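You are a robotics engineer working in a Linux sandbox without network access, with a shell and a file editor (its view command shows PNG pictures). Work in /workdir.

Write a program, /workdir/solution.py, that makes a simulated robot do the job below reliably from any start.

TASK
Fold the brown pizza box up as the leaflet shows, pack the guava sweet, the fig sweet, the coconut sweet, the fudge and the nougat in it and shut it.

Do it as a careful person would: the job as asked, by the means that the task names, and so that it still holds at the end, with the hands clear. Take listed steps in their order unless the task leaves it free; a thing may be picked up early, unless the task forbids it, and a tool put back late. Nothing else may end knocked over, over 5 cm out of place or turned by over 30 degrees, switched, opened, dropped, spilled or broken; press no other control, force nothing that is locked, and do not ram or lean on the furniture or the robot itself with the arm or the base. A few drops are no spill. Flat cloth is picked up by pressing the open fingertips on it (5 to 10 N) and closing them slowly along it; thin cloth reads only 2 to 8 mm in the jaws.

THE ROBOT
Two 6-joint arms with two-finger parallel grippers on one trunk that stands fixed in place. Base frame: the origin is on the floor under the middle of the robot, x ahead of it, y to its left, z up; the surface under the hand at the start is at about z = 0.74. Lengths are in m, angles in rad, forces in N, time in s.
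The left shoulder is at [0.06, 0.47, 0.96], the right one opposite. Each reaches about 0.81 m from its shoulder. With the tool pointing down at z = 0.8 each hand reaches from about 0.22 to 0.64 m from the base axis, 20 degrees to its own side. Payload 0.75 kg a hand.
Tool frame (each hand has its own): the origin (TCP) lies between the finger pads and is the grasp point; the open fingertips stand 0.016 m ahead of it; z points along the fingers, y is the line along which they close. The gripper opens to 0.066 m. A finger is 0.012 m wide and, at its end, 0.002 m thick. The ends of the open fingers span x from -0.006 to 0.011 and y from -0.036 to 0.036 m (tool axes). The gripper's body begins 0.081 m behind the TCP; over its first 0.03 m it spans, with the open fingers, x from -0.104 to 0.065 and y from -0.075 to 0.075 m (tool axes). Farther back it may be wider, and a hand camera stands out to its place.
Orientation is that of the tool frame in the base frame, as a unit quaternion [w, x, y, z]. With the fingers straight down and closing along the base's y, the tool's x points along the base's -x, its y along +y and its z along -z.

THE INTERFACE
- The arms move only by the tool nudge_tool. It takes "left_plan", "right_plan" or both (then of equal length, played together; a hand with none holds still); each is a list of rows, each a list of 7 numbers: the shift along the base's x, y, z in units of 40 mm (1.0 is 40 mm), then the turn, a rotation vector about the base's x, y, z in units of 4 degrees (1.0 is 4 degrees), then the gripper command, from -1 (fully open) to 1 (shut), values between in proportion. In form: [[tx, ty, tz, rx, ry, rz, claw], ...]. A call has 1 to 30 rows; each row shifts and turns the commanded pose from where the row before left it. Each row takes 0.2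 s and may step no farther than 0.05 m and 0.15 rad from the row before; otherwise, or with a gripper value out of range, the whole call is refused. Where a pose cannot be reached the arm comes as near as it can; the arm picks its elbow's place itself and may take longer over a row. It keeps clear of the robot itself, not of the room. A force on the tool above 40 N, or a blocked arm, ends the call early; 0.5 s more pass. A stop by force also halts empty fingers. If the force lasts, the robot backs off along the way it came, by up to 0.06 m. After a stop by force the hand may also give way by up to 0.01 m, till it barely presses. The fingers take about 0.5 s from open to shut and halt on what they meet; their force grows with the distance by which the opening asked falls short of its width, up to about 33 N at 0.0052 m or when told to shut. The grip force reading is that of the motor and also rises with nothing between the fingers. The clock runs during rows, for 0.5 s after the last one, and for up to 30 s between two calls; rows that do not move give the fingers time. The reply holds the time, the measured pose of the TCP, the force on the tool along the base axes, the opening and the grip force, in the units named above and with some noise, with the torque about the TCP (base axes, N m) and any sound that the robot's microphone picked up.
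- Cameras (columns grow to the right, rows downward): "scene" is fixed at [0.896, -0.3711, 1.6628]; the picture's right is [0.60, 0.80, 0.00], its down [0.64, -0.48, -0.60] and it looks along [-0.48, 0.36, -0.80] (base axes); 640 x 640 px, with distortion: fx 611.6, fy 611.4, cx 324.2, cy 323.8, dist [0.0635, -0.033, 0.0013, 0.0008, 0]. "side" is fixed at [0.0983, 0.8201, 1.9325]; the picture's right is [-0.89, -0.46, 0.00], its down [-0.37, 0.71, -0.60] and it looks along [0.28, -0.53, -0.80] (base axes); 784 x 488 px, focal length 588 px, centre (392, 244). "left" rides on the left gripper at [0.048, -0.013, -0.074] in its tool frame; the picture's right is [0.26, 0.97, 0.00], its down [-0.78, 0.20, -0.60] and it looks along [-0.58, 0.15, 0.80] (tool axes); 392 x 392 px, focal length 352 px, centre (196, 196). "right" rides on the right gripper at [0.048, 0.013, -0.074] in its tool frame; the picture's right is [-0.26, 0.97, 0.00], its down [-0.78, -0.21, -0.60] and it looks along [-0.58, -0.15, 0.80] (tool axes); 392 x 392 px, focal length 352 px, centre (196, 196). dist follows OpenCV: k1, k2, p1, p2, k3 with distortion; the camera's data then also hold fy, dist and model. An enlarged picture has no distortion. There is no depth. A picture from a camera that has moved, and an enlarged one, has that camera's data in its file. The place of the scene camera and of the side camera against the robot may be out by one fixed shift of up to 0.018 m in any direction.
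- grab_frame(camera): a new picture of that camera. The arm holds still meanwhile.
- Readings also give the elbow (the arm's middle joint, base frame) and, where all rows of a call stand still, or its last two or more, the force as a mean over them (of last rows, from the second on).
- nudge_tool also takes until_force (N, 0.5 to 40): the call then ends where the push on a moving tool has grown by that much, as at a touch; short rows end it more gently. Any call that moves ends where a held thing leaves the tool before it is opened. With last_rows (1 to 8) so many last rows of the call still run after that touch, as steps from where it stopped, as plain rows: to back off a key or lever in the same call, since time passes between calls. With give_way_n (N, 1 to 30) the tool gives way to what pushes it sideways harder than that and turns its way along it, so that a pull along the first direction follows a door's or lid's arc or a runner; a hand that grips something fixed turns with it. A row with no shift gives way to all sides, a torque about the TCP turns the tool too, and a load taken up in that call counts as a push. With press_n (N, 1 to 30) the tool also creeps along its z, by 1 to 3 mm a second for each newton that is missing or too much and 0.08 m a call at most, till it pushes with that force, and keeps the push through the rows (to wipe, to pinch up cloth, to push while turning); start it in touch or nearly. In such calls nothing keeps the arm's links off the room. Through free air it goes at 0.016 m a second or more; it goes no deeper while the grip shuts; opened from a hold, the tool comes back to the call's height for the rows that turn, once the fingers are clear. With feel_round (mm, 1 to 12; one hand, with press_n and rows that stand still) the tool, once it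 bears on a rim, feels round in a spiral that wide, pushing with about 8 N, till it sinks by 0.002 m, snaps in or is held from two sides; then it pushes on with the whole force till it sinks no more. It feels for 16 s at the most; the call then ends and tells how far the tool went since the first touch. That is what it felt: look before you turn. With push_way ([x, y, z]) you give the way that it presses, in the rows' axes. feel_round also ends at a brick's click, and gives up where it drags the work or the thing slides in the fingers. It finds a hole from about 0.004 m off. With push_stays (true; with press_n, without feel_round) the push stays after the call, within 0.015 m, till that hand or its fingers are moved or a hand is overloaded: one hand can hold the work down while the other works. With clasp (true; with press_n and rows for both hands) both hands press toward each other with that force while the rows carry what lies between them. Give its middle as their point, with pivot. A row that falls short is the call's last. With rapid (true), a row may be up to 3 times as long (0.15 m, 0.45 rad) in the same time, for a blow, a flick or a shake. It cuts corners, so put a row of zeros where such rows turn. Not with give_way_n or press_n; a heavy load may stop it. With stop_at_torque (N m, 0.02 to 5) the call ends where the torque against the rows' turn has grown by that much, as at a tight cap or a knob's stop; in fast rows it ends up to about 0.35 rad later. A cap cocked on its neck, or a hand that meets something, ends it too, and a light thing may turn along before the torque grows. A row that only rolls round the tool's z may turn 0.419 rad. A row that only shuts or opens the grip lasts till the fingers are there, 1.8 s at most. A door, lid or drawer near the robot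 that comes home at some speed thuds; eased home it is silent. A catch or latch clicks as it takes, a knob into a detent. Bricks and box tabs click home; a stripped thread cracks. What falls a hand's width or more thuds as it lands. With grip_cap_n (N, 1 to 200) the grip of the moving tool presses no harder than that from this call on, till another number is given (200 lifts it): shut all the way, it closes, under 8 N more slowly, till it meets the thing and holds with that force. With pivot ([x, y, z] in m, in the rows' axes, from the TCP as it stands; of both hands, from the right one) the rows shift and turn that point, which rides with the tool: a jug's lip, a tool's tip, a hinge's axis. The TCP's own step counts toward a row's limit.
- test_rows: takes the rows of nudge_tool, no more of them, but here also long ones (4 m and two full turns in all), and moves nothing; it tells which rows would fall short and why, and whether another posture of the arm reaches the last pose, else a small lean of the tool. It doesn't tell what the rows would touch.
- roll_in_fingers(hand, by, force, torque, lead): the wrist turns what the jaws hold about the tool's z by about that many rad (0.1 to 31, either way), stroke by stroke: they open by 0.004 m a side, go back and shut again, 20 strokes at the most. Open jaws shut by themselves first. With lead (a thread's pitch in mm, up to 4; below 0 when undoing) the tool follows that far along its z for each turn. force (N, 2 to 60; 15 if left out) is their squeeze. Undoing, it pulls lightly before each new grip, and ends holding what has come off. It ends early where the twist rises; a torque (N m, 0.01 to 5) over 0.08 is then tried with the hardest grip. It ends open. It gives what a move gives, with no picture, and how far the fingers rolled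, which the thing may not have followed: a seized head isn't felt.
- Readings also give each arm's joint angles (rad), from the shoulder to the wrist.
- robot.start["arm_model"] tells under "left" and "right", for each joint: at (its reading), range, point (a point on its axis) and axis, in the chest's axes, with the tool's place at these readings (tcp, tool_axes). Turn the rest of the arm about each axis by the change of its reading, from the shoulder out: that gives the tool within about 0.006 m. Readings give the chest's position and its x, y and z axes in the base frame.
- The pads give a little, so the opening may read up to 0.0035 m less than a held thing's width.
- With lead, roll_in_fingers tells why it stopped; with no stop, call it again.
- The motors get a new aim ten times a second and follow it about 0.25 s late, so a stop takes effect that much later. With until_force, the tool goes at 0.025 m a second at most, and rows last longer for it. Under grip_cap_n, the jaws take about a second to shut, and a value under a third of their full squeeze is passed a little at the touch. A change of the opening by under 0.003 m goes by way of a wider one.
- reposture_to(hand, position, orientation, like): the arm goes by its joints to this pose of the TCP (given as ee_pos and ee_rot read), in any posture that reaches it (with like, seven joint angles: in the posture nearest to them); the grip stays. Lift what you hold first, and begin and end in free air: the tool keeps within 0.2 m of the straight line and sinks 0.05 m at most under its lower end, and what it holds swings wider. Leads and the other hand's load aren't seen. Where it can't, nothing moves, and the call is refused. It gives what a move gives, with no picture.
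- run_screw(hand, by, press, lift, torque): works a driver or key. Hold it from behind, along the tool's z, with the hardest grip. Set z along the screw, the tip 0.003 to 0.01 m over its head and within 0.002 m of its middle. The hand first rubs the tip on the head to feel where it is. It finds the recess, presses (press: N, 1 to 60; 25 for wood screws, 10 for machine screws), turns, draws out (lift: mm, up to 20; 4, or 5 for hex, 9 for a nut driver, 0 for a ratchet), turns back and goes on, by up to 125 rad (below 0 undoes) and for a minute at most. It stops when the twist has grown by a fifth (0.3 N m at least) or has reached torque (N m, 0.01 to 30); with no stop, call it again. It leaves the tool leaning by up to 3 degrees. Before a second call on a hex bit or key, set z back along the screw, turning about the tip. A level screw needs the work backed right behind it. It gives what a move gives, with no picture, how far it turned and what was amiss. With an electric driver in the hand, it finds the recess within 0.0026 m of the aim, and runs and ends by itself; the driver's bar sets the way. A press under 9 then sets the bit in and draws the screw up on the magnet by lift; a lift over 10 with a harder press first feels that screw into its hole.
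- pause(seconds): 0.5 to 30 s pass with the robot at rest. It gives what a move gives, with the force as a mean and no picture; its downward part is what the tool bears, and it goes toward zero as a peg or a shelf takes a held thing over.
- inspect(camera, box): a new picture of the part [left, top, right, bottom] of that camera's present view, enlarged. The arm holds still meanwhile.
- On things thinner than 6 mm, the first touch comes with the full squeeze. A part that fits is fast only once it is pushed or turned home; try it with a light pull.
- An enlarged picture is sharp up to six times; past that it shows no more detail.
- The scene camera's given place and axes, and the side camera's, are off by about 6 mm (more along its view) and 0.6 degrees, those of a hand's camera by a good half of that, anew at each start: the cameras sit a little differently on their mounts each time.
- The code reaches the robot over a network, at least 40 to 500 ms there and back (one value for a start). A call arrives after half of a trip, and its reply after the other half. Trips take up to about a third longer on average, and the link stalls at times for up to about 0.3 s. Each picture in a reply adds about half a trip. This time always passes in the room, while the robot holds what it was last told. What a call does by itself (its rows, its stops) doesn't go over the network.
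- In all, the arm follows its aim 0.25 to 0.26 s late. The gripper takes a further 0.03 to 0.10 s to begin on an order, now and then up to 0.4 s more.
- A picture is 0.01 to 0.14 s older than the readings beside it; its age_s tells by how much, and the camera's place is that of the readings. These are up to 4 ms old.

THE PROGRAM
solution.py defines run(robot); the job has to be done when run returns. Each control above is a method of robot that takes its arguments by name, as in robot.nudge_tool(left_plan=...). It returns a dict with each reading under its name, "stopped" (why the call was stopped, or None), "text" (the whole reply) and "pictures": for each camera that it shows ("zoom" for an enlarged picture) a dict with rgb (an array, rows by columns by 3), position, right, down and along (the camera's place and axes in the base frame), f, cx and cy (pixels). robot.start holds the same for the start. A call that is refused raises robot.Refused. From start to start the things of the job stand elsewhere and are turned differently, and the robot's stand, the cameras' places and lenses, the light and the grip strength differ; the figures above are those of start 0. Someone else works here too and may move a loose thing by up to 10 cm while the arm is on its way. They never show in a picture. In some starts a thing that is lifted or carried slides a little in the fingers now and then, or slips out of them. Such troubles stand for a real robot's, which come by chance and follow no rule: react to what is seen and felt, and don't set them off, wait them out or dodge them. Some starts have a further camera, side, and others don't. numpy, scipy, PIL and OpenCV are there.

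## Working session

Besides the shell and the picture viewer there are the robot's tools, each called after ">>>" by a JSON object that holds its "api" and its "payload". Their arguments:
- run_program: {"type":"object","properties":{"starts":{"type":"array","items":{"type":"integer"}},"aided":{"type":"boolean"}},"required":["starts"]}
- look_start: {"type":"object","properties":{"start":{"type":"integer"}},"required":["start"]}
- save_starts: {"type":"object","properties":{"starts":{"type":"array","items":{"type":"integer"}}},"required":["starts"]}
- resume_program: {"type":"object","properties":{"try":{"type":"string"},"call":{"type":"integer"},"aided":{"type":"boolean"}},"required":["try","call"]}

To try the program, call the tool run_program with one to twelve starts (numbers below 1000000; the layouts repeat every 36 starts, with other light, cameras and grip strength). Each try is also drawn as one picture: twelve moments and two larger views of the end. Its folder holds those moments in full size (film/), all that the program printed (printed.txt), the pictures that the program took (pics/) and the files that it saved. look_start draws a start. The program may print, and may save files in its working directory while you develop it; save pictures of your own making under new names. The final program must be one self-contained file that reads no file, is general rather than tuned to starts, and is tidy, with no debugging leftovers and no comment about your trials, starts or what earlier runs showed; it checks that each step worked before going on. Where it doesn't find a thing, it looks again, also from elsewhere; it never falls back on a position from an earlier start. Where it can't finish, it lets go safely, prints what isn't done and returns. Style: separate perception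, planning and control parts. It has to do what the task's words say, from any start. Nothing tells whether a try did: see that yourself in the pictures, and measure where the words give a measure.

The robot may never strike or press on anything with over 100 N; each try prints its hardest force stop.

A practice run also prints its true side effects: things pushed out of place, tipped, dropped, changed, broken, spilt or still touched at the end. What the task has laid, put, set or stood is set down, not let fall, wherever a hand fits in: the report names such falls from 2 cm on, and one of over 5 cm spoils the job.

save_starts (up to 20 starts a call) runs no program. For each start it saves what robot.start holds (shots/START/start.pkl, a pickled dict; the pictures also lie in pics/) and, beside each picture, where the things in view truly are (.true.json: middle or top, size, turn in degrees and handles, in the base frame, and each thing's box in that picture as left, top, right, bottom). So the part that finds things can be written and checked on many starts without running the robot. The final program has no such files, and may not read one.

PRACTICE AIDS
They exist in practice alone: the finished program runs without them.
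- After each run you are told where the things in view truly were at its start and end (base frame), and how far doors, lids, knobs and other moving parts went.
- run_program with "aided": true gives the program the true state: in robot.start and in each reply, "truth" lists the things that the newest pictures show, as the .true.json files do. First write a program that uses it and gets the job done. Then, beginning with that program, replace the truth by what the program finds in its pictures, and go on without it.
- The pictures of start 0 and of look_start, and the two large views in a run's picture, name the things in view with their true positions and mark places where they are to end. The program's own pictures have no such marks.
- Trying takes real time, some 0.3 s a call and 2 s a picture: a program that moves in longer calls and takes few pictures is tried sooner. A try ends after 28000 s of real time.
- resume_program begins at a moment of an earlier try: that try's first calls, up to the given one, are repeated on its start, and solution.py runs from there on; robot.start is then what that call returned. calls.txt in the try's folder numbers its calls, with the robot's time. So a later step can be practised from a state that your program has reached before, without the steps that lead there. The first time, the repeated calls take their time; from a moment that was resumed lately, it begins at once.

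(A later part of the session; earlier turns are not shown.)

```bash
cd /workdir; cat src/c_vision.py
```

```text
# ---------------------------------------------------------------- perception

TABLE = 0.74
TABLE_TINT = np.array([-0.16, -0.23, 4.8])
OPEN = 0.066
FINGER = np.array([(7.9, 0.6, 16.2), (-1.7, 0.6, 16.2), (-16.3, 0.6, -53), (23.8, 25.9, -53), (7.9, 1.5, 16.2)]) * MM


class Picture:
    """A picture without distortion, the colours that matter in it, and the camera's place."""

    def __init__(self, data):
        rgb, self.f = np.ascontiguousarray(data['rgb']), float(data['f'])
        self.centre = np.array([data['cx'], data['cy']]) - 0.5
        if 'dist' in data:
            lens, plain = (np.array([[self.f, 0, self.centre[0]], [0, fy, self.centre[1]], [0, 0, 1]])
                           for fy in (data.get('fy', self.f), self.f))
            rgb = cv2.undistort(rgb, lens, np.array(data['dist'], float), None, plain)
        self.size = np.array(rgb.shape[1::-1])
        self.position = np.array(data['position'], float)
        self.axes = Rotation.from_matrix(np.stack([data['right'], data['down'], data['along']], 1)).as_matrix()
        self.rgb = cv2.GaussianBlur(rgb.astype(np.float32), (0, 0), 0.8) + 4
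        red, green, blue = cv2.split(self.rgb)
        self.card_light = np.log(np.maximum(2 * red - green, 20))
        smooth = cv2.GaussianBlur(self.rgb, (0, 0), 1.2)
        self.redness, self.blueness = np.log(smooth[..., 0] / smooth[..., 1]), np.log(smooth[..., 2] / smooth[..., 1])
        self.table = (self.redness < -0.04) & (self.blueness < -0.09)
        self.card = ((self.redness > np.where(smooth[..., 0] < 85, 0.11, 0.03)) & (self.redness < 0.5)
                     & (self.blueness < -0.09) & (self.blueness > -0.6))
        other = cv2.morphologyEx((~self.table & ~self.card).astype(np.uint8), cv2.MORPH_OPEN, np.ones((7, 7)))
        self.hidden = cv2.dilate(other, np.ones((7, 7))) > 0
        self.fingers = np.zeros(self.hidden.shape, bool)
        tint = np.dstack([self.redness, self.blueness, np.log(smooth.mean(2))])
        self.tint = tint - (np.median(tint[self.table], 0) if self.table.mean() > 0.02 else TABLE_TINT)

    def pixels(self, points):
        seen = (points - self.position) @ self.axes
        return self.centre + self.f * seen[..., :2] / np.maximum(seen[..., 2:], 1e-3)

    def inside(self, uv, margin=2):
        return ((uv >= margin) & (uv <= self.size - 1 - margin)).all(-1)

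    def at(self, image, uv):
        uv = np.clip(uv, -1, 2000).astype(np.float32).reshape(-1, uv.shape[-2], 2)
        return cv2.remap(image.astype(np.float32), uv[..., 0], uv[..., 1], cv2.INTER_LINEAR,
                         borderMode=cv2.BORDER_REPLICATE)

    def outline(self, corners):
        return cv2.convexHull(np.clip(self.pixels(corners), -3000, 3000).astype(np.float32))[:, 0]

    def covered(self, bodies, margin):
        """The pixels in which these convex bodies show, with a margin."""
        mask = np.zeros(self.hidden.shape, np.uint8)
        for corners in bodies:
            cv2.fillConvexPoly(mask, np.round(self.outline(corners)).astype(np.int32), 1)
        return cv2.dilate(mask, np.ones((2 * margin + 1,) * 2)) > 0


def normals_in(picture, points, along, outward):
    """The pixels of points on edges, and the edges' outward normals in the picture."""
    uv = picture.pixels(points)
    tangent = picture.pixels(points + along * MM) - uv
    normal = tangent[:, ::-1] * [1, -1] / (np.linalg.norm(tangent, axis=1)[:, None] + 1e-9)
    return uv, normal * np.sign(((picture.pixels(points + outward * MM) - uv) * normal).sum(1))[:, None]


def falls_across(picture, image, uv, normal, reach):
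    """By how much the image falls along each normal, pixel by pixel from -reach to reach."""
    steps = np.arange(-reach - 1.0, reach + 2)
    profile = picture.at(image, uv[:, None] + normal[:, None] * steps[:, None])
    return profile[:, :-2] - profile[:, 2:]


def strongest(falls):
    """Offset and strength of the best edge in each row, near ones preferred."""
    reach = falls.shape[1] // 2
    offsets, rows = np.arange(-reach, reach + 1), np.arange(len(falls))
    best = np.clip((falls * (1 - 0.5 * (offsets / reach) ** 2)).argmax(1), 1, 2 * reach - 1)
    before, peak, after = falls[rows, best - 1], falls[rows, best], falls[rows, best + 1]
    fine = np.clip(0.5 * (before - after) / np.minimum(before - 2 * peak + after, -1e-6), -0.5, 0.5)
    return offsets[best] + fine, np.where((peak >= before) & (peak >= after), peak, 0)


class Edges:
    """The cut edges and the outer folds of a box that a picture should show, and where it does show them."""

    def __init__(self, picture, box, reach, panels=None):
        self.picture = picture
        R, t = box.frames()
        cut, faces = SHEET.neighbour == SHEET.owner, R[:, :, 2]
        keep = cut | ((faces[SHEET.owner] * faces[SHEET.neighbour]).sum(1) < 0.8)
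        if panels is not None:
            keep &= np.isin(SHEET.owner, [NAMES.index(name) for name in panels])
        owner, points, cut = SHEET.owner[keep], SHEET.points[keep].copy(), cut[keep]
        face, outward = faces[owner], np.einsum('nij,nj->ni', R[owner], SHEET.outward[keep])
        to_eye = picture.position - box.place(owner, points)
        distance = np.linalg.norm(to_eye, axis=1)
        facing = (face * to_eye).sum(1) / distance
        points[:, 2] = np.sign(facing) * CARD / 2
        places = box.place(owner, points)
        uv, normal = normals_in(picture, places, np.cross(face, outward), outward)
        hits = box.hits(picture.position, places + outward * MM)
        hits[owner, np.arange(len(owner))] = np.inf
        nearest = hits.min(0)
        seen = (np.where(cut, nearest > 1 - 0.001 / distance, np.isinf(nearest) & (facing < 0)) & (np.abs(facing) > 0.12)
                & picture.inside(uv, 3) & (picture.at(picture.hidden, uv)[0] < 0.5))
        either = (np.isfinite(nearest) & ((outward * to_eye).sum(1) < 0.1 * distance))[seen]
        self.owner, self.points, self.normal, uv = owner[seen], points[seen], normal[seen], uv[seen]
        self.spacing = np.minimum(picture.f * 0.004 / distance[seen] / 6, 1)
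        self.offset = self.strength = np.zeros(0)
        if seen.any():
            falls = falls_across(picture, picture.card_light, uv, self.normal, reach)
            self.offset, self.strength = strongest(np.where(either[:, None], 1.5 * np.abs(falls), falls))
        self.uv = uv + self.normal * self.offset[:, None]
        self.found = self.strength > 0.08
        if seen.any():
            self.found &= (picture.at(picture.hidden, self.uv)[0] < 0.5) & picture.inside(self.uv)
            self.found &= picture.at(picture.card, self.uv - 3 * self.normal)[0] > 0.4

    def misses(self, box):
        """How far, in pixels, the box's edges lie from those found."""
        misses = ((self.picture.pixels(box.place(self.owner, self.points)) - self.uv) * self.normal).sum(1)
        return misses[self.found]


class Fingers:
    """The outlines of a hand's own fingers in its picture; they tell how the camera sits on the hand."""

    def __init__(self, view, reach):
        lines = []
        for s in (-1, 1):
            y = s * (view.opening / MM / 2 + 0.6)
            for a, b, out, part in (((7.9, y, 16.2), (-1.7, y, 16.2), (0, 0, 1), np.linspace(0.2, 0.8, 5)),
                                    ((-1.7, y, 16.2), (-9.1, y, -18.8), (-1, 0, 0), np.linspace(0.05, 1, 8)),
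                                    ((7.9, y + s * 0.9, 16.2), (12.5, y + s * 8.1, -3.8), (1, 0, 0.3), np.linspace(0.1, 1, 7))):
                a, b = np.array(a) * MM, np.array(b) * MM
                lines += [[a + (b - a) * u, unit(b - a), out] for u in part]
        self.view = view
        self.points, along, outward = np.array(lines).transpose(1, 0, 2)
        p, R = view.tool
        uv, self.normal = normals_in(view, p + self.points @ R.T, along @ R.T, outward @ R.T)
        light, colour = view.rgb.max(2), view.rgb.max(2) - view.rgb.min(2)
        dark = -np.clip(np.maximum(light - 54, 0) / 50 + np.maximum(colour / 20 - 0.25, 0), 0, 1.2)
        offset, strength = strongest(falls_across(view, dark, uv, self.normal, reach))
        self.uv, self.found = uv + self.normal * offset[:, None], (strength > 0.25) & view.inside(uv)

    def misses(self):
        p, R = self.view.tool
        return ((self.view.pixels(p + self.points @ R.T) - self.uv) * self.normal).sum(1)[self.found]


class Calibration:
    """How an arm and its camera truly sit: joint zeros, give under the arm's weight, the camera's mount."""

    SPREAD = np.r_[[0.02, 0.03, 0.03, 0.04, 0.05, 0.05], [0.003, 0.003], [0.003] * 3, [0.004] * 3]

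    def __init__(self, kinematics):
        self.kinematics, self.values = kinematics, np.zeros(14)

    def joint_errors(self, q):
        errors = self.values[:6].copy()
        errors[1:3] += self.values[6:8] * self.kinematics.weight_torques(q)[1:3]
        return errors


class HandView(Picture):
    """A picture of a hand's camera, placed by the arm's calibration."""

    def __init__(self, data, calibration, q, opening):
        super().__init__(data)
        self.calibration, self.q, self.opening = calibration, q.copy(), opening
        p, R = calibration.kinematics.pose(q)
        self.mount = (self.position - p) @ R, R.T @ self.axes
        self.place()
        p, R = self.tool
        self.fingers = self.covered([p + (FINGER + [0, opening / 2, 0]) * [1, s, 1] @ R.T for s in (-1, 1)], 4)
        self.hidden |= self.fingers

    def place(self):
        values = self.calibration.values
        self.tool = p, R = self.calibration.kinematics.pose(self.q + self.calibration.joint_errors(self.q))
        self.position, self.axes = p + R @ (self.mount[0] + values[8:11]), R @ turn(values[11:]) @ self.mount[1]


def robust_fit(misses, x, prior, spread, scale, rounds=3):
    """Gauss-Newton with outliers weighed down and a Gaussian prior."""
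    x = np.array(x, float)
    for _ in range(rounds):
        r = misses(x)
        J = np.stack([(misses(x + 1e-5 * e) - r) / 1e-5 for e in np.eye(len(x))], 1)
        weights = 1 / (1 + (r / scale) ** 2) ** 2 / (3 * scale) ** 2
        normal = J.T @ (J * weights[:, None]) + np.diag(1 / spread ** 2)
        x -= np.linalg.solve(normal, J.T @ (weights * r) + (x - prior) / spread ** 2)
    return x


def calibrate(views, box, reaches):
    """Fits the arms' calibrations and the flat blank's place to hand pictures of it."""
    arms = list({id(view.calibration): view.calibration for view in views}.values())
    names = ['x', 'y', 'z', 'yaw']

    def apply(x):
        for i, arm in enumerate(arms):
            if (arm.values != x[4 + 14 * i:18 + 14 * i]).any():
                arm.values = x[4 + 14 * i:18 + 14 * i].copy()
                for view in views:
                    if view.calibration is arm:
                        view.place()
        return box.changed(dict(zip(names, x)))

    def misses(x):
        blank = apply(x)
        return np.concatenate([e.misses(blank) for e in edges] + [f.misses() for f in fingers])

    x = np.r_[[box[n] for n in names], np.concatenate([arm.values for arm in arms])]
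    prior = np.r_[x[:2], TABLE, x[3], np.zeros(14 * len(arms))]
    spread = np.r_[0.03, 0.03, 0.001, 0.1, np.tile(Calibration.SPREAD, len(arms))]
    for reach in reaches:
        edges = [Edges(view, apply(x), reach) for view in views]
        fingers = [Fingers(view, min(reach, 25)) for view in views]
        x = robust_fit(misses, x, prior, spread, reach / 2.5, 2)
    return apply(x)


def agreement(views, box, panels=None, reach=3):
    """How many of the box's edge points the pictures bear out, and how many they should show."""
    edges = [Edges(view, box, reach, panels) for view in views]
    return (sum(e.spacing[e.found & (np.abs(e.offset) < reach - 0.6)].sum() for e in edges),
            sum(e.spacing.sum() for e in edges))


def with_children(*names):
    return [panel for name in names for panel in [name] + with_children(*(n for n in NAMES if PANELS[n][0] == name))]


def support(views, box, panels=None):
    """How well the pictures bear out these panels' edges; those that should show and do not count against it."""
    edges = [Edges(view, box, 4, panels) for view in views]
    lines = sum((e.spacing * (np.minimum(e.strength / 0.25, 1) * e.found * (1 - (e.offset / 5) ** 2) - 0.25)).sum() for e in edges)
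    return lines + sum((view.covered(box.sheets(), 0) & ~view.hidden).ravel() @ (view.card * 1.0 - view.table).ravel() for view in views) / 100


def track(views, box, spreads, reaches, panels=None):
    """Fits the named values of the box to the pictures."""
    names = list(spreads)
    x = prior = np.array([box[n] for n in names])
    for reach in reaches:
        edges = [Edges(view, box.changed(dict(zip(names, x))), reach, panels) for view in views]
        x = robust_fit(lambda x: np.concatenate([e.misses(box.changed(dict(zip(names, x)))) for e in edges]),
                       x, prior, np.array(list(spreads.values())), reach / 2.5, 2)
    return box.changed(dict(zip(names, x)))


class Plan:
    """The table seen from above, as a grid."""

    CORNER, CELL, SHAPE = np.array([0.0, -0.8]), 0.004, (230, 400)

    def __init__(self):
        cells = np.stack(np.meshgrid(*map(np.arange, self.SHAPE), indexing='ij'), -1)
        self.xy = self.CORNER + cells * self.CELL
        self.within_reach = (self.xy[..., 0] > 0.17) & (np.hypot(self.xy[..., 0] - 0.06, np.abs(self.xy[..., 1]) - 0.4) < 0.8)

    def of(self, picture, image, z=TABLE):
        """An image of a picture laid on the table, and which cells the picture shows."""
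        points = np.concatenate([self.xy, np.full((*self.SHAPE, 1), z)], -1)
        uv = picture.pixels(points)
        seen = picture.inside(uv) & ((points - picture.position) @ picture.axes[:, 2] > 0.05)
        return picture.at(image, uv) * seen, seen


PLAN = Plan()


def find_box(pictures, box, turns):
    """The rough place of a box that is folded like this one and turned from it by one of these angles."""
    evidence = [PLAN.of(picture, (picture.card & ~picture.hidden) * 1.0 - picture.table)[0] for picture in pictures]
    middle, reach = box.point(0, 85, 0), np.arange(-45, 46) * 2 * PLAN.CELL
    around = middle + np.stack(np.meshgrid(reach, reach, [0], indexing='ij'), -1).reshape(-1, 3)
    margin, best = cv2.getStructuringElement(cv2.MORPH_ELLIPSE, (21, 21)), (-np.inf, None)
    for yaw in box['yaw'] + turns:
        corner = middle - turn(UP * yaw) @ [0, 0.085, 0]
        turned, scores = box.changed(dict(x=corner[0], y=corner[1], yaw=yaw)), 0
        for picture, image in zip(pictures, evidence):
            inside = np.isfinite(turned.hits(picture.position, around).min(0)).reshape(91, 91).astype(np.float32)
            inside = cv2.resize(inside, (181, 181))
            scores += cv2.filter2D(image, -1, 2 * inside - cv2.dilate(inside, margin), borderType=cv2.BORDER_CONSTANT)
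        cell = np.unravel_index(scores.argmax(), PLAN.SHAPE)
        if scores[cell] > best[0]:
            x, y = corner[:2] + PLAN.xy[cell] - middle[:2]
            best = scores[cell], turned.changed(dict(x=x, y=y))
    return best[1]


def share(views, box, panels=None):
    found, expected = agreement(views, box, panels)
    return found / (expected + 10)


def locate(views, box, panels, wide):
    """The box where the pictures show these panels; a wide search also finds it if it has been pushed away."""
    def fitted(start):
        return track(views, start, dict(x=0.01, y=0.01, yaw=0.06), (30, 20, 12, 7, 4, 3), panels)

    best = fitted(box)
    if wide:
        starts = [box.changed({name: box[name] + s * step}) for name, step in (('x', 0.012), ('y', 0.012), ('yaw', 0.07)) for s in (-1, 1)]
        starts.append(find_box(views, box, np.arange(-45, 46, 3) * DEG))
        best = max([best] + [fitted(start) for start in starts], key=lambda each: agreement(views, each, panels)[0])
    return best


def measure(views, box, choices, wide=False):
    """The box as the pictures show it. Each of the choices lists the ways in which some creases may now stand."""
    loose = with_children(*(name for ways in choices for name in ways[0]))
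    box = locate(views, box, [name for name in NAMES if name not in loose], wide)
    for index, ways in enumerate(choices):
        own = with_children(*ways[0])
        later = with_children(*(name for each in choices[index + 1:] for name in each[0]))
        states = sorted([box] + [box.changed(way) for way in ways], key=lambda state: -support(views, state, own))
        panels = [name for name in NAMES if name in own or name not in later]
        spreads = dict(x=0.003, y=0.003, yaw=0.02, **dict.fromkeys(ways[0], 2 * DEG))
        box = max((track(views, state, spreads, (8, 4), panels) for state in states[:1 if index else 8]),
                  key=lambda state: support(views, state, panels))
    free = {name: 2 * DEG for ways in choices for name in ways[0]}
    return track(views, box, dict(x=0.003, y=0.003, yaw=0.02, **free), (6, 4, 3))


def angles_of(name, low, high, step=3):
    return [{name: degrees * DEG} for degrees in np.arange(low, high + 1, step)]


# size in mm; the ranges of redness, blueness and brightness against the table's
SWEETS = {'guava sweet': ((58, 38, 26), (0.58, 9), (-0.1, 0.3), (-9, 9)),
          'fig sweet': ((50, 40, 28), (0.22, 9), (0.33, 9), (-9, 9)),
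          'coconut sweet': ((54, 36, 22), (-9, 0.05), (0.25, 9), (-9, 9)),
          'fudge': ((56, 36, 24), (0.15, 9), (-9, -0.35), (-9, 9)),
          'nougat': ((60, 32, 24), (0.13, 0.38), (-0.18, 0.12), (-9, -0.15))}
CUBE = np.array([(x, y, z) for x in (-0.5, 0.5) for y in (-0.5, 0.5) for z in (0, 1)])


class Sweet:
    """A sweet as it lies: the middle of its foot, its turn, and its length, width and height."""

    def __init__(self, name, foot, yaw, size):
        self.name, self.foot, self.yaw, self.size = name, np.array(foot, float), yaw, np.array(size, float)
        self.axes = turn(UP * yaw)

    def moved(self, foot, yaw):
        return Sweet(self.name, foot, yaw, self.size)

    def corners(self):
        return self.foot + CUBE * self.size @ self.axes.T

    def distances(self, points):
        """How far these points lie outside it; inside they count below zero."""
        beyond = np.abs((points - self.foot - UP * self.size[2] / 2) @ self.axes) - self.size / 2
        return np.linalg.norm(np.maximum(beyond, 0), axis=-1) + np.minimum(beyond.max(-1), 0)


class SweetImage:
    """Which pixels of a picture speak for one of the sweets, and which against it."""

    def __init__(self, picture, name, box):
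        def coloured(name):
            low, high = np.array(SWEETS[name][1:]).T
            return ((picture.tint > low) & (picture.tint < high)).all(2)

        self.picture, on_box = picture, picture.covered(box.sheets(), 3)
        self.own = coloured(name) & ~picture.fingers
        if name == 'nougat':
            self.own &= ~on_box | (picture.tint[..., 2] < -0.6)
        own = cv2.morphologyEx(self.own.astype(np.uint8), cv2.MORPH_CLOSE, np.ones((7, 7))) > 0
        others = np.any([coloured(other) for other in SWEETS if other not in (name, 'nougat')], 0)
        ground = (np.abs(picture.tint[..., :2]) < 0.1).all(2) | (on_box & picture.card)
        weights = np.select([picture.fingers, own, ground, others], [0, 1, -1, -0.2], 0.4)
        self.sums = [np.cumsum(image, 1, dtype=np.float32) - image / 2 for image in (weights, own * 1.0, ~picture.fingers * 1.0)]

    def within(self, sweet, count=1):
        """Sums over a sweet's outline (of the weights, of its colour, of what is in sight), and the outline's area."""
        corners = self.picture.outline(sweet.corners())
        sides = np.roll(corners, -1, 0) - corners
        uv = corners[:, None] + sides[:, None] * np.linspace(0.025, 0.975, 20)[:, None]
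        rise = sides[:, 1:] / 20 * (np.abs(uv[..., 1] - self.picture.size[1] / 2) < self.picture.size[1] / 2)
        return [(self.picture.at(image, uv) * rise).sum() for image in self.sums[:count]], cv2.contourArea(corners) + 1


def fit_sweet(images, start):
    """The sweet where it best fills what the pictures show of it, and how well it does, from -1 to 1."""
    def at(x):
        return start.moved(start.foot + [x[0] * MM, x[1] * MM, 0], x[2] * 2 * DEG)

    def cost(x):
        return -sum(image.within(at(x))[0][0] for image in images)

    def search(x):
        return optimize.minimize(cost, x, method='Nelder-Mead', options=dict(
            initial_simplex=np.r_[[x], x + 6 * np.eye(3)], xatol=0.1, fatol=np.inf))

    turns = sorted((np.array([0, 0, half]) for half in np.arange(0, 90, 15.0)), key=cost)
    sweet = at(search(min((search(x) for x in turns[:3]), key=lambda result: result.fun).x).x)
    sums, areas = zip(*(image.within(sweet, 3) for image in images))
    filled, coloured, shown = np.sum(sums, 0)
    wider = Sweet(sweet.name, sweet.foot, sweet.yaw, sweet.size + [0.012, 0.012, 0.005])
    around, _, shown_around = np.sum([image.within(wider, 3)[0] for image in images], 0) - [filled, coloured, shown]
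    if max(each[2] / area for each, area in zip(sums, areas)) < 0.6 or coloured < 0.2 * shown:
        return sweet, -1.0
    return sweet, (filled / shown - around / max(shown_around, 1)) / 2


def find_sweet(pictures, name, box, near=None):
    """A sweet as these pictures show it, or None. With `near`, only the table within 0.16 m of that place is searched."""
    images, total, count = [SweetImage(picture, name, box) for picture in pictures], 0, 0.5
    for image in images:
        own, seen = PLAN.of(image.picture, image.own, TABLE + 0.018)
        total, count = total + own, count + seen * (PLAN.of(image.picture, image.picture.fingers, TABLE + 0.018)[0] < 0.5)
    evidence = cv2.blur(total / count, (8, 8)) - cv2.blur(total / count, (25, 25))
    evidence *= PLAN.within_reach if near is None else np.linalg.norm(PLAN.xy - near[:2], axis=2) < 0.16
    size, fits = np.array(SWEETS[name][0]) * MM, []
    for _ in range(3):
        cell = np.unravel_index(evidence.argmax(), PLAN.SHAPE)
        if evidence[cell] < 0.05:
            break
        foot = np.r_[PLAN.xy[cell], TABLE]
        foot[2] += CARD * (SHEET.panel_at(box.local(foot)[:2] * MM) == 0)
        showing = [image for image in images if image.picture.inside(image.picture.pixels(foot), -20)]
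        for order, doubt in (((0, 1, 2), 0), ((0, 2, 1), 0.06), ((1, 2, 0), 0.08)):
            sweet, quality = fit_sweet(showing, Sweet(name, foot, 0, size[list(order)]))
            fits.append((quality - doubt, sweet))
            if quality > 0.85:
                return sweet
        evidence *= np.linalg.norm(PLAN.xy - foot[:2], axis=2) > 0.05
    quality, sweet = max(fits, key=lambda fit: fit[0], default=(-1, None))
    return sweet if quality > 0.45 else None


class Ground:
    """Where the table is free, and how far each place is from the things that stand on it beyond the box."""

    def __init__(self, pictures, box, sweets):
        free = np.any([PLAN.of(picture, picture.table & ~picture.fingers)[0] > 0.9 for picture in pictures], 0)
        places = np.dstack([PLAN.xy, np.full(PLAN.SHAPE, TABLE)])
        known = (SHEET.panel_at(box.local(places)[..., :2] * MM) != 255) | np.any([s.distances(places) < 0.004 for s in sweets], 0)
        taken = cv2.morphologyEx((~free & ~known).astype(np.uint8), cv2.MORPH_OPEN, cv2.getStructuringElement(cv2.MORPH_ELLIPSE, (13, 13)))
        beyond = (taken > 0) & (PLAN.xy[..., 0] > 0.47) & (np.abs(PLAN.xy[..., 1]) < 0.5)
        self.room, self.headroom = ((ndimage.distance_transform_edt(~mask) - ndimage.distance_transform_edt(mask)) * PLAN.CELL
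                                    for mask in (taken > 0, beyond))

    @staticmethod
    def at(image, points):
        return ndimage.map_coordinates(image, np.moveaxis((points[..., :2] - PLAN.CORNER) / PLAN.CELL, -1, 0), order=1, mode='nearest')
```

```bash
cd /workdir; cat src/d_plan.py
```

```text
# ---------------------------------------------------------------- planning

TIP = np.array([3.1, 0, 16.2]) * MM
WRIST = 0.216
NO_PUSH = np.zeros(3)
SHOULDERS = {'left': np.array([0.06, 0.47, 0.96]), 'right': np.array([0.06, -0.47, 0.96])}


class Pose:
    """Where the middle between the fingertips is to be, the tool's axes, the opening, and the push of a tip."""

    def __init__(self, tip, axes, gap=OPEN, push=NO_PUSH, finger=0):
        self.tip, self.axes, self.gap, self.push, self.finger = np.array(tip, float), axes, gap, np.array(push, float), finger

    @staticmethod
    def at(point, axes, gap=OPEN, finger=0, push=0.0, jaws=None):
        """The pose with the lowest point of one finger's tip (-1 or 1; 0 for both) at a point."""
        tip = point - axes[:, 1] * finger * gap / 2 + UP * 4.8 * MM * abs(axes[2, 0])
        return Pose(tip, axes, gap if jaws is None else jaws, -UP * push, finger * gap / 2)

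    def but(self, **changes):
        return Pose(**{**vars(self), **changes})

    def raised(self, by):
        return self.but(tip=self.tip + UP * by, push=NO_PUSH)

    def backed(self, by):
        return self.but(tip=self.tip - self.axes[:, 2] * by, push=NO_PUSH)

    def tool(self):
        return self.tip - self.axes @ TIP, self.axes

    def towards(self, other, step=0.025):
        """Even steps from this pose to another."""
        w = turn_of(other.axes @ self.axes.T)
        count = 1 + int(max(np.linalg.norm(other.tip - self.tip) / step, np.linalg.norm(w) / 0.12,
                            np.linalg.norm(other.push - self.push) / 6))
        return [Pose(self.tip + (other.tip - self.tip) * u, turn(w * u) @ self.axes, self.gap + (other.gap - self.gap) * u,
                     self.push + (other.push - self.push) * u, other.finger) for u in np.arange(1, count + 1) / count]


def through(start, poses, step=0.025):
    """A path along straight lines from one pose through others."""
    path = []
    for pose in poses:
        path += start.towards(pose, step)
        start = pose
    return path


def leaning(box, hand, lean, close):
    """Tool axes for a hand that leans back by these degrees along the box's x and y and closes along a line of the box.

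    Of the two ways round, it is the one with the camera towards the hand's own shoulder."""
    axes = tool_frame(-box.way(*np.tan(np.array(lean) * DEG), 1), box.way(*close, 0))
    return axes * [-1, -1, 1] if axes[:, 0] @ (SHOULDERS[hand] - [0.4, 0, 0.96]) < 0 else axes


def rolled(axes, out, degrees):
    """Tool axes turned so that the finger on the side `out` rises."""
    return turn(cross(out, UP) * degrees * DEG) @ axes


def finger_on(axes, way):
    return 1 if axes[:, 1] @ way > 0 else -1


def finger_outline(gap, fingers):
    """Points along the edges of these fingers, from the middle between the tips, in tool axes."""
    ends = np.array([[(7.9, 0.6, 16.2), (23.8, 0.6, -53)], [(-1.7, 0.6, 16.2), (-16.3, 0.6, -53)],
                     [(7.9, 1.5, 16.2), (23.8, 25.9, -53)], [(-1.7, 1.5, 16.2), (-16.3, 25.9, -53)]]) * MM
    points = np.concatenate([np.linspace(a, b, 60) for a, b in ends]) + [0, gap / 2, 0]
    return np.concatenate([points * [1, finger, 1] for finger in fingers]) - TIP


def against(box, name, spot, axes, gap=0.0, fingers=(-1, 1), force=0.0):
    """The pose in which fingers bear on a panel's outer face, with their tip at a spot of it (mm on the flat blank)."""
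    index = NAMES.index(name)
    R, t = (part[index] for part in box.frames())
    finger = np.mean(fingers) * gap / 2
    tip = R @ (np.array([*spot, 0]) * MM) + t - axes[:, 1] * finger
    points = (tip + finger_outline(gap, fingers) @ axes.T - t) @ R
    over = SHEET.panel_at(points[:, :2]) == index
    depth = max(points[over, 2].max(initial=0.0), 0.0) + CARD / 2
    return Pose(tip - R[:, 2] * depth, axes, gap, R[:, 2] * force, finger)


YIELD, SET = 13.0, 0.6


def set_after(degrees):
    """The angle that a crease keeps after it was bent this far."""
    return SET * max(degrees - YIELD, 0)


def moment(length, degrees, rest):
    """What a crease of this length (mm) pushes back with, in N m, when it is bent from the angle it rests at."""
    return 2.1e-5 * length * max(degrees - max(rest, set_after(degrees)), 0)


class Flap:
    """A panel that is bent up from the table, and the place along its crease where a finger meets it (all in mm)."""

    def __init__(self, name, along, last=None):
        _, crease, out, outline = PANELS[name]
        self.name, self.last, self.out = name, last or name, np.array(out, float)
        self.crease = np.where(self.out == 0, along, crease)
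        self.length = np.ptp(np.array(outline) @ self.out[::-1])
        self.width = next(w for w in np.arange(60, 0, -0.25)
                          if SHEET.panel_at((self.crease + self.out * w) * MM) == NAMES.index(self.last))

    def at(self, box, out, z):
        return box.point(*(self.crease + self.out * out), z)

    def edge(self, box):
        """How far out from the crease and how high above the table the lower side of the free edge is."""
        corner = np.array([[*(self.crease + self.out * self.width), -1.5]]) * MM
        corner = box.local(box.place([NAMES.index(self.last)], corner)[0])
        return (corner[:2] - self.crease) @ self.out, corner[2]


class Pinch:
    """Lifts the edge of a flat flap: one tip slides up to it on the table, the other holds fast on the card inside the
    crease, and the hand then rolls over that tip."""

    def __init__(self, box, flap, hand, tilt):
        self.box, self.flap, self.tilt, self.out = box, flap, tilt, box.way(*flap.out, 0)
        self.axes = leaning(box, hand, (0, 0), flap.out)
        self.outer = finger_on(self.axes, self.out)

    def open(self, z, push=0.0, jaws=None):
        point = self.flap.at(self.box, self.flap.edge(self.box)[0] + 2.5, z)
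        gap = min(OPEN, (self.flap.width + 21) * MM)
        return Pose.at(point, rolled(self.axes, self.out, self.tilt), gap, self.outer, push, jaws).but(finger=0.0)

    def closed(self, roll, gap, push, pull):
        point = self.flap.at(self.box, self.flap.edge(self.box)[0] - 0.5 - gap / MM, 2.2)
        point = point + UP * max(0, gap * np.sin(-roll * DEG) - 0.0027)
        pose = Pose.at(point, rolled(self.axes, self.out, roll), gap - 0.003 * (max(roll, 0) / 30) ** 2, -self.outer, jaws=0)
        return pose.but(finger=-self.outer * gap / 2 * np.clip((roll - self.tilt) / 3, 0, 1), push=-UP * push - self.out * pull)

    def levelling(self, gap):
        return [self.closed(self.tilt * (1 - u), gap, 14 + 6 * u, 6 * u) for u in np.arange(1, 11) / 10]

    def rolling(self, gap, first, last, step):
        return [self.closed(roll, gap, 20, 6) for roll in np.linspace(first, last, int((last - first) / step) + 1)[1:]]


def holding(box, hand, x, y, lean, gap, push):
    """The pose in which the fingertips press the card on the table, or the top of the finished front wall."""
    z = 51 if box['front wall'] > 80 * DEG and y < -85 else 3
    return Pose.at(box.point(x, y, z), leaning(box, hand, (0, lean), (1, 0)), gap, push=push)


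def between(first, last, step):
    return np.linspace(first, last, int(abs(last - first) / step) + 2)


def bend_path(box, flap, axes, angles, rest):
    """A finger's pad follows the edge of a flap up, and its tip then presses the flap over."""
    out, path = box.way(*flap.out, 0), []
    first_bite = np.clip(flap.edge(box)[1] - 1.5, 0, 10)
    for degrees in angles:
        c, s = np.cos(degrees * DEG), np.sin(degrees * DEG)
        along, outer = out * c + UP * s, out * s - UP * c
        bite = np.interp(degrees, [40, 85], [first_bite, 11])
        point = flap.at(box, np.interp(degrees, [35, 60], [-1.5, 0.6]), 1.5) + (along * flap.width + outer * 1.5 - (UP if c > 0 else along) * bite) * MM
        lever = (flap.width - bite * (s if c > 0 else 1)) * MM
        push = -outer * moment(flap.length, degrees, rest) / lever - out * np.interp(degrees, [30, 50], [2.5, 0])
        path.append(Pose.at(point, axes, np.interp(degrees, [100, 150], [OPEN, 0.025]), finger_on(axes, out)).but(push=push))
    return path


def ear_path(box, name, hand, angles, rest):
    """A fingertip sweeps an ear round its upright crease, low down so that the side wall stays put."""
    _, (x, y), (_, out), outline = PANELS[name]
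    lever, side, path = np.ptp(np.array(outline)[:, 1]) - 17, np.sign(x), []
    for degrees in angles:
        axes = leaning(box, hand, (side * np.interp(degrees, [50, 130], [5, -6]), out * 16), (1, 0))
        outer, gap = finger_on(axes, box.way(side, 0, 0)), np.interp(degrees, [60, 110], [0.05, 0])
        path.append(against(box.changed({name: degrees * DEG}), name, (side * 107, y + out * lever), axes, gap, (outer,),
                            moment(43, degrees, rest) / lever / MM))
    return path


def nudge_pose(box, name, hand, degrees, push=0.0):
    """A fingertip against the outside of a side wall that stands at this angle."""
    flap = Flap(name, -40)
    out, axes = box.way(*flap.out, 0), leaning(box, hand, (0, -12), flap.out)
    return Pose.at(flap.at(box, 48 * np.cos(degrees * DEG) + 1.5, 36), axes, 0.03, finger_on(axes, out)).but(push=-out * push)


def lid_angle(box):
    return (box['back wall'] + box['lid']) / DEG


def lid_at(box, degrees):
    """The box with its back wall and lid raised by these degrees in all, shared as their creases give."""
    back = np.interp(degrees, [0, 20, 130, 150, 180], [0, 18, 76, 88, 90])
    return box.changed({'back wall': back * DEG, 'lid': (degrees - back) * DEG})


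def lid_lift_path(box, hand, angles):
    """The fingers hold the lid's flap and raise the lid by it; the flap gives where the wrist can follow no farther."""
    path = []
    for degrees in angles:
        lean = np.clip(90 - degrees - box['lid flap'] / DEG, -48, 32)
        state = lid_at(box, degrees).changed({'lid flap': (90 - degrees - lean) * DEG})
        tip = state.place([NAMES.index('lid flap')], np.array([[0, 348, 0]]) * MM)[0]
        path.append(Pose(tip, leaning(box, hand, (0, lean), (0, 1)), 0.0))
    return path


def lid_swing_path(box, hand, angles):
    """The shut fingers push the lid up and over from behind."""
    return [against(lid_at(box, degrees), 'lid', (0, np.interp(degrees, [20, 70, 110], [316, 300, 290])),
                    leaning(box, hand, (0, np.interp(degrees, [15, 40], [38, 45])), (1, 0)), force=1.0) for degrees in angles]


def backing(box, hand, wall, force):
    """Fingertips against the outside of the front or the back wall, which keep the box from sliding."""
    if wall == 'front wall':
        return against(box, wall, (0, -126), leaning(box, hand, (0, -40), (0, 1)), force=force)
    return against(box.changed({wall: np.pi / 2}), wall, (0, 134), leaning(box, hand, (0, 22), (1, 0)), 0.05, force=force)


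def tuck_pose(box, hand, lid, flap):
    """The shut fingers hold the flap at an angle, and by it the lid."""
    state = lid_at(box, lid).changed({'lid flap': flap * DEG})
    return against(state, 'lid flap', (0, 354), leaning(box, hand, (0, -45), (0, 1)),
                   force=moment(162, flap, box['lid flap'] / DEG) / 0.0265)


def lid_press_pose(box, hand):
    return against(lid_at(box, 180), 'lid', (0, 308), leaning(box, hand, (0, -15), (0, 1)), force=8.0)


FRONT = ('front wall', 'wall top', 'inner wall')
RAISING = np.array([(4, 5, 12), (18, 9, 18), (40, 11, 21), (66, 11, 22), (90, 12, 22), (90, 35, 29), (90, 48, 30)], float)


def astride(box, hand, y, z, gap, lean, push=0.0):
    """A pose astride the front wall, given by its outer fingertip's place and the opening (mm)."""
    axes = leaning(box, hand, (0, -lean), (0, 1))
    return Pose.at(box.point(0, y, z), axes, gap * MM, finger_on(axes, box.way(0, -1, 0)), push).but(finger=0.0)


def raise_front_path(box, hand):
    """One finger slides under the end of the front wall's strip and raises it; the other then backs the wall."""
    if box['wall top'] + box['inner wall'] > 62 * DEG:
        first = astride(box, hand, -168, 20, 66, 38)
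        return [first] + through(first, [astride(box, hand, -118, 24, 66, 38), astride(box, hand, -99, 32, 62, 34)], 0.005)
    flap, axes, path = Flap('wall top', 0, 'inner wall'), leaning(box, hand, (0, -30), (0, 1)), []
    inner = finger_on(axes, box.way(0, 1, 0))
    for place in np.arange(0, len(RAISING) - 0.9, 1 / 4):
        angles = (np.interp(place, np.arange(len(RAISING)), column) * DEG for column in RAISING.T)
        state = box.changed({name: max(angle, box[name]) for name, angle in zip(FRONT, angles)})
        total = sum(state[name] for name in FRONT) / DEG
        if total < 80:
            along_back = axes[:, 2] * np.cos(19.4 * DEG) - axes[:, 1] * inner * np.sin(19.4 * DEG)
            path.append(Pose(flap.at(box, *flap.edge(state)) + (along_back * 16 - axes[:, 1] * inner * 1.5) * MM, axes, 0.0))
        else:
            pose, gap = against(state, 'inner wall', (0, -180), axes, 0.0, (inner,), 3.0), np.interp(total, [85, 130], [0, 0.052])
            path.append(Pose(pose.tip - axes[:, 1] * inner * gap / 2, axes, gap, pose.push, inner * gap / 2))
    edge_out, edge_z = flap.edge(box)
    low = np.clip(edge_z - 9, 1, box.local(path[0].tip)[2])
    outside, under = (path[0].but(tip=flap.at(box, edge_out + offset, low)) for offset in (7, -9))
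    return [outside] + through(outside, [under, path[0]], 0.005) + path[1:]


def roll_in_path(box, hand, start):
    """The fingers go down astride the front wall, which folds the inner wall down until a pad bears on its edge.

    The opening changes in wide steps only, since the jaws make a small change by way of a wider opening."""
    path = []
    for z, gap, lean, push in ((38, 46, 27, 3), (33, 40, 18, 7), (24, 34, 8, 8), (12, 34, 0, 8), (7, 34, 0, 5)):
        end = astride(box, hand, -99, z, gap, lean, push)
        path += [pose.but(gap=gap * MM) for pose in start.towards(end, 0.004)]
        start = end
    return path


def watching(box, hand, x, y, height=150, lean=5):
    """A pose from which a hand's camera looks along the box at a place of it."""
    side = 1 if hand == 'left' else -1
    axes = leaning(box, hand, (0, -lean if hand == hands_for(box)[0] else lean), (1, 0))
    along = axes @ [-0.58, side * 0.15, 0.8]
    eye = box.point(x, y, 15) + along * (height + 75) * MM / along[2]
    return Pose(eye - axes @ (np.array([0.048, -side * 0.013, -0.074]) - TIP), axes)


def hands_for(box):
    """The hand on the side of the box's front, and the one on the side of its lid."""
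    return ('left', 'right') if box.way(0, -1, 0)[1] > 0 else ('right', 'left')


def looking_at(hand, target, height, heading, nod=0, tilt=0):
    """A pose with the tips at a height above the table, whose camera looks at a point.

    The heading counts from straight ahead towards the other arm; a nod makes the view steeper."""
    side = 1 if hand == 'left' else -1
    ahead = turn(UP * -side * heading * DEG)[:, 0]
    axes = turn(cross(UP, ahead) * nod * DEG) @ turn(ahead * side * tilt * DEG) @ tool_frame(-UP, cross(UP, ahead))
    eye, along = axes @ (np.array([0.048, -side * 0.013, -0.074]) - TIP), axes @ [-0.58, side * 0.15, 0.8]
    return Pose(target - eye - along * (TABLE + height + eye[2] - target[2]) / -along[2], axes)


# place on the blank's front half and on its lid half (mm); height, heading, nod, tilt
SURVEY = [((0, -60), (0, 230), 0.17, 50, 15, 0), ((-90, -130), (-70, 280), 0.16, 0, 0, 18),
          ((80, -110), (80, 270), 0.14, 130, 10, -15), ((-90, -110), (-80, 150), 0.10, 90, 22, 15),
          ((90, 40), (90, 130), 0.11, 90, -15, -20), ((-60, -150), (-40, 320), 0.09, 20, 10, -18),
          ((-70, 20), (-70, 140), 0.09, 70, -10, 22), ((70, -120), (70, 280), 0.08, 100, 0, 0)]


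def survey_poses(box, hand):
    """Poses from which a hand sees the flat blank with its joints turned in many ways, each on its own side."""
    side, poses = 1 if hand == 'left' else -1, []
    middle, in_front = box.point(0, 85, 0)[1], box.way(0, -1, 0)[1] * side > 0
    for front, back, *view in SURVEY:
        x, y = front if in_front else back
        pose = looking_at(hand, box.point(x * -np.sign(box.way(1, 0, 0)[0]), y, 0), *view)
        tip = [np.clip(pose.tip[0], 0.27, 0.42), middle + side * max(side * (pose.tip[1] - middle), 0.14), pose.tip[2]]
        poses.append(pose.but(tip=tip))
    return poses


def scan_poses(hand):
    """Poses from which a hand sees its half of the table."""
    side = 1 if hand == 'left' else -1
    return [looking_at(hand, UP * TABLE, 0.27, heading, nod).but(tip=[x, side * y, TABLE + 0.27])
            for x, y, heading, nod in ((0.3, 0.14, 15, 30), (0.42, 0.34, 30, 15), (0.42, 0.52, 15, 15), (0.3, 0.44, 70, 40))]


def standby(hand):
    return looking_at(hand, UP * TABLE, 0.2, 40).but(tip=[0.32, 0.4 if hand == 'left' else -0.4, TABLE + 0.2])
```

```bash
cd /workdir; cat src/d_steps.py
```

```text
FLAP_GOAL = 110


class Step:
    """One step of the leaflet: when it is done, which creases it may change, and the poses it needs room for."""

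    watch, height = 170, 150

    def choices(self):
        return []

    def spots(self):
        """The places of the box (mm) that need the table under them."""
        return [(x, y) for x in (-92, 92) for y in (-60, 60)]


class FoldFlap(Step):
    """A side wall, a wing or the lid's flap is lifted and bent over.

    Walls and wings are bent so far that they stay upright. The flap keeps some spring, since that holds the lid shut."""

    def __init__(self, box, name):
        front, rear = hands_for(box)
        self.name, out = name, PANELS[name][2][0]
        if name.endswith('side'):
            far = box.way(out, 0, 0)[0] > 0
            self.hand, self.holder, self.hold, self.lean = front, rear, (-45 * out, 25, 35, 0.0, 20), -20
            self.lift, self.flap = Flap(name, -55 if far else -30), Flap(name, -20)
            self.goal, self.extra, self.dwell, self.least = 150, 6, 28, 80
        else:
            self.hand, self.holder, self.hold, self.lean = rear, front, (0, 165, -28, 0.0, 18), 20 * abs(out)
            self.lift, self.flap, self.watch = Flap(name, 255 * abs(out)), Flap(name, 280 * abs(out)), 250
            self.goal, self.extra, self.dwell, self.least = (168, 2, 20, 93) if out else (FLAP_GOAL, 0, 4, 48)

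    def done(self, box):
        return box[self.name] > self.least * DEG

    def choices(self):
        ears = [name for name in with_children(self.name) if name != self.name]
        return [angles_of(self.name, -2, 112)] + [angles_of(name, -50, 10) for name in ears]

    def path(self, box, angles, rest):
        out = box.way(*self.flap.out, 0)
        return bend_path(box, self.flap, rolled(leaning(box, self.hand, (0, self.lean), self.flap.out), out, -3), angles, rest)

    def poses(self, box):
        pinch = Pinch(box, self.lift, self.hand, -3.3)
        work = [pinch.open(0), pinch.closed(27, 0.055, 0, 0)] + self.path(box, [15, 90, self.goal], 0)
        return [(self.hand, pose) for pose in work] + [(self.holder, holding(box, self.holder, *self.hold))]

    def spots(self):
        return super().spots() + [tuple(self.lift.crease)]


class TuckEar(Step):
    """An ear of a side wall is swept inwards."""

    def __init__(self, box, side, end):
        self.name, self.wall = f'{side} {end} ear', side + ' side'
        self.hand, self.holder = hands_for(box)[::1 if end == 'front' else -1]
        self.goal, self.hold = (163, (0, 190, 15, 0.04, 18)) if end == 'front' else (168, (0, -120, -15, 0.04, 18))

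    def done(self, box):
        return box[self.name] > 72 * DEG

    def choices(self):
        return [angles_of(self.wall, 60, 100), angles_of(self.name, -50, 110)]

    def poses(self, box):
        work = ear_path(box.changed({self.wall: np.pi / 2}), self.name, self.hand, [-58, 20, 90, self.goal], 0)
        return [(self.hand, pose) for pose in work] + [(self.holder, holding(box, self.holder, *self.hold))]


class TrueWall(Step):
    """A side wall that the ears have pushed outwards is set upright again."""

    def __init__(self, box, side):
        self.hand, self.holder = hands_for(box)
        self.name, self.hold, self.least = side + ' side', (-35 * SIDES[side], 28, 35, 0.0, 20), 84

    def done(self, box):
        return box[self.name] > self.least * DEG

    def choices(self):
        return [angles_of(self.name, 60, 100)]

    def poses(self, box):
        work = [nudge_pose(box, self.name, self.hand, degrees) for degrees in (62, 94)]
        return [(self.hand, pose) for pose in work] + [(self.holder, holding(box, self.holder, *self.hold))]


class RollFront(Step):
    """The front wall is raised and rolled over the ears until its tabs click into the floor."""

    name, hold, watch = 'front wall', (0, 38, 32, 0.016, 22), 130
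    STATES = [(0, 0, 0), (0, 2, 10), (10, 8, 15), (25, 10, 15), (50, 10, 15), (50, 35, 18), (50, 55, 20), (50, 55, 35),
              (50, 52, 63), (48, 30, 66), (90, 85, 95)]

    def __init__(self, box):
        self.hand, self.holder = hands_for(box)
        self.lift = Flap('wall top', 0, 'inner wall')

    def done(self, box):
        return box['front wall'] > 78 * DEG and box['wall top'] + box['inner wall'] > 150 * DEG

    def choices(self):
        return [[dict(zip(FRONT, np.array(state) * DEG)) for state in self.STATES]]

    def poses(self, box):
        work = [Pinch(box, self.lift, self.hand, -3.3).open(0), astride(box, self.hand, -99, 7, 34, 0)]
        return [(self.hand, pose) for pose in work] + [(self.holder, holding(box, self.holder, *self.hold))]


class Pack(Step):
    """The sweets go into five places of the tray that leave room for the fingers and for the lid's wings."""

    name, watch, PLACES = 'packing', 250, [(41, -44), (-41, -44), (0, 4), (41, 52), (-41, 52)]

    def places(self, box, hand):
        return self.PLACES[::1 if hand == hands_for(box)[0] else -1]

    def poses(self, box):
        return [(hand, Pose(box.point(x, y, 10), leaning(box, hand, (0, 0), (0, 1))))
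                for hand in hands_for(box) for x, y in self.places(box, hand)[:3]]

    @staticmethod
    def holds(box, sweet):
        corners = box.local(sweet.corners())
        return (np.abs(corners[:, 0]) < 80).all() and (np.abs(corners[:, 1] - 8) < 82).all() and corners[:, 2].max() < 45


class ShutLid(Step):
    """The back wall and the lid are swung over, with the wings and the flap inside."""

    name, watch, height, AJAR = 'lid', 150, 240, 160

    def __init__(self, box):
        self.holder, self.hand = hands_for(box)

    def done(self, box):
        return lid_angle(box) > 176

    def choices(self):
        return [[{'back wall': back * DEG, 'lid': lid * DEG} for back in range(0, 91, 5) for lid in range(0, 106, 5) if abs(back - lid) < 45]]

    def poses(self, box):
        work = lid_lift_path(box, self.hand, [0, 70]) + lid_swing_path(box, self.hand, [15, 90, self.AJAR])
        return [(self.hand, pose) for pose in work] + [(self.holder, lid_press_pose(box, self.holder))]


def leaflet(box):
    """The folding steps in the leaflet's order."""
    sides = sorted(SIDES, key=lambda side: -box.way(SIDES[side], 0, 0)[0])
    return ([FoldFlap(box, side + ' side') for side in sides]
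            + [TuckEar(box, side, end) for end in ('back', 'front') for side in sides]
            + [TrueWall(box, side) for side in sides] + [RollFront(box)]
            + [FoldFlap(box, name) for name in (sides[0] + ' lid wing', sides[1] + ' lid wing', 'lid flap')])


def block(low, high):
    """Points on the faces of a block given in mm."""
    grid = np.stack(np.meshgrid(*(between(a, b, 16) for a, b in zip(low, high)), indexing='ij'), -1).reshape(-1, 3)
    return grid[(np.isclose(grid, low) | np.isclose(grid, high)).any(1)] * MM


HAND_BODY = np.concatenate([block((-30, -75, -100), (30, 75, -81)), block((-104, -21, -135), (-30, 21, -85)),
                            block((43, -25, -93), (65, 25, -71)), block((-30, -30, -220), (30, 30, -100))]) - TIP
PLATFORM = 0.18, 0.833
REACH = 0.592


def hand_points(pose):
    return pose.tip + np.concatenate([HAND_BODY, finger_outline(pose.gap, (-1, 1))[::6]]) @ pose.axes.T


class Room:
    """How much room the hands and the box have: the arms' reach, the robot's platform, the leaflet, the table's edge."""

    def __init__(self, ground):
        self.ground = ground

    def from_leaflet(self, points):
        """The leaflet leans back, so a point has more room the higher it is."""
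        return self.ground.at(self.ground.headroom, points - (points[..., 2:] - TABLE) * [0.45, 0, 0]).min(-1)

    def for_hand(self, hand, pose, shifts=np.zeros((1, 3))):
        """What a pose has to spare, in m, for each of these shifts."""
        points = hand_points(pose) + shifts[:, None]
        reach = REACH - np.linalg.norm(pose.tip - pose.axes[:, 2] * WRIST + shifts - SHOULDERS[hand], axis=1)
        platform = np.maximum(points[..., 0] - PLATFORM[0], (points[..., 2] - PLATFORM[1]) * 2).min(1) - 0.006
        return np.min([reach, platform, self.from_leaflet(points) - 0.008], 0)

    def for_step(self, step, box, shifts=np.zeros((1, 3))):
        spots = np.array([box.point(x, y, 0) for x, y in step.spots()]) + shifts[:, None]
        card = self.from_leaflet(np.concatenate(box.sheets()) + shifts[:, None]) - 0.004
        return np.min([self.for_hand(hand, pose, shifts) for hand, pose in step.poses(box)]
                      + [card, self.ground.at(self.ground.room, spots).min(1)], 0)

    def place_for(self, steps, box, margin):
        """Where the box should lie for the first of these steps, and for as many of the next as can be.

        It is None if the box has this margin to spare as it lies, or nearly as much as it can have."""
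        side = 1 if hands_for(box)[0] == 'left' else -1
        square = box.changed(dict(x=0.0, y=0.0, yaw=np.pi * np.round(box['yaw'] / np.pi)))
        shifts = np.array([(x, side * y, 0) for x in np.arange(0.33, 0.45, 0.004) for y in np.arange(-0.01, 0.15, 0.01)])
        spare = self.for_step(steps[0], square, shifts)
        if abs(box['yaw'] - square['yaw']) < 8 * DEG and self.for_step(steps[0], box)[0] > min(margin, spare.max() - 0.006):
            return None
        for step in steps[1:6]:
            both = np.minimum(spare, self.for_step(step, square, shifts))
            if both.max() < 0.005:
                break
            spare = both
        way = np.linalg.norm(shifts - box.point(0, 0, 0) * [1, 1, 0], axis=1)
        x, y, _ = shifts[np.argmax(np.minimum(spare, 0.012) - 0.02 * way)]
        return square.changed(dict(x=x, y=y))

    def drag_spots(self, box, goal):
        """For each hand, where its fingertips press the card to drag the box."""
        def spare(hand, spot):
            poses = [holding(each, hand, *spot, 0.05, 0) for each in (box, goal)]
            return min(min(self.for_hand(hand, pose)[0], self.ground.at(self.ground.room, pose.tip[None])[0] - 0.025, 0.015)
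                       for pose in poses)

        front, rear = hands_for(box)
        rolled_up = box['front wall'] > 80 * DEG
        spots = {front: [(x, -93 if rolled_up else -45, -15) for x in (0, -30, 30)], rear: [(x, y, 15) for y in (190, 165) for x in (0, -45, 45)]}
        return {hand: max(spots[hand], key=lambda spot: spare(hand, spot)) for hand in spots}

    def around(self, hand, pose, box, sweets):
        """What a hand at a sweet has to spare, with the table, the box and these other sweets counted in."""
        points = hand_points(pose)
        return min([self.for_hand(hand, pose)[0], points[:len(HAND_BODY), 2].min() - TABLE - 0.012,
                    box.distances(points[points[:, 2] > TABLE + 0.012]).min()] + [each.distances(points).min() for each in sweets])

    def grip_for(self, sweet, box, others):
        """The best grip of a sweet: upright and across its width where that has room."""
        grips = [Grip(hand, across, tilt, flip) for hand in SHOULDERS for across in (1, 0) for tilt in (0, 15, 25, 35, 45, 52)
                 for flip in ((False, True) if tilt == 0 else (False,)) if sweet.size[across] < OPEN - 0.005]

        def worth(grip):
            pose = grip.pose(sweet)
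            spare = min(self.around(grip.hand, pose, box, others), self.for_hand(grip.hand, pose.backed(0.05))[0])
            own_side = (sweet.foot[1] > 0) == (grip.hand == 'left')
            return min(spare, 0.004) * 1000 - grip.tilt / 15 - 3 * (grip.across == 0) - 0.5 * grip.flip + 2 * own_side

        return max(grips, key=worth)

    def parking(self, sweet, grip, box, others):
        """The sweet on a free place of the table, near its hand and clear of wherever the box may be put."""
        side = 1 if grip.hand == 'left' else -1
        least = 0.40 if grip.hand == hands_for(box)[0] else 0.45

        def worth(parked):
            apart = min([np.linalg.norm(other.foot - parked.foot) for other in others], default=1) - 0.09
            spare = min(self.around(grip.hand, grip.pose(parked), box, others), apart,
                        self.ground.at(self.ground.room, parked.foot[None])[0] - 0.055,
                        np.linalg.norm(parked.foot - SHOULDERS[grip.hand]) - 0.33 - 0.22 * np.sin(grip.tilt * DEG))
            return min(spare, 0.01) - 0.02 * np.linalg.norm(parked.foot - sweet.foot) - 0.03 * abs(parked.foot[0] - 0.42)

        return max((sweet.moved([x, side * y, TABLE], (1 - grip.across) * np.pi / 2)
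                    for x in np.arange(0.3, 0.58, 0.03) for y in np.arange(least, 0.6, 0.03)), key=worth)


class Grip:
    """How a hand takes a sweet: across which of its sides, and by how much the fingers point away from the shoulder."""

    def __init__(self, hand, across, tilt, flip):
        self.hand, self.across, self.tilt, self.flip = hand, across, tilt, flip

    def pose(self, sweet):
        along = sweet.axes[:, 1 - self.across]
        along = along * np.sign(along @ (sweet.foot - SHOULDERS[self.hand])) * (-1 if self.flip else 1)
        axes = tool_frame(along * np.sin(self.tilt * DEG) - UP * np.cos(self.tilt * DEG), cross(UP, along))
        return Pose.at(sweet.foot + UP * max(0.007, sweet.size[2] - 0.022), axes, min(sweet.size[self.across] + 0.02, OPEN))

    def lookout(self, sweet):
        """A pose above the sweet from which the camera sees all of it."""
        pose = self.pose(sweet).backed(0.045)
        return pose.but(tip=pose.tip + pose.axes[:, 0] * 0.03 * np.cos(self.tilt * DEG) ** 2 + UP * 0.025, gap=OPEN)


def on_the_way(box, goal, count):
    return [box.changed({name: box[name] + (goal[name] - box[name]) * u for name in ('x', 'y', 'yaw')})
            for u in np.linspace(0, 1, count)]


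def in_the_way(sweet, box, goal):
    """Whether the box, or the fingers at its edges, would meet a sweet here or on the way to the goal."""
    ring = np.array([turn(UP * angle)[:, 0] * 0.03 for angle in np.arange(0, 360, 45) * DEG] + [np.zeros(3)])
    points = (sweet.corners()[::2, None] + ring).reshape(-1, 3)
    return any((SHEET.panel_at(each.local(points)[:, :2] * MM) != 255).any() for each in on_the_way(box, goal, 8))
```

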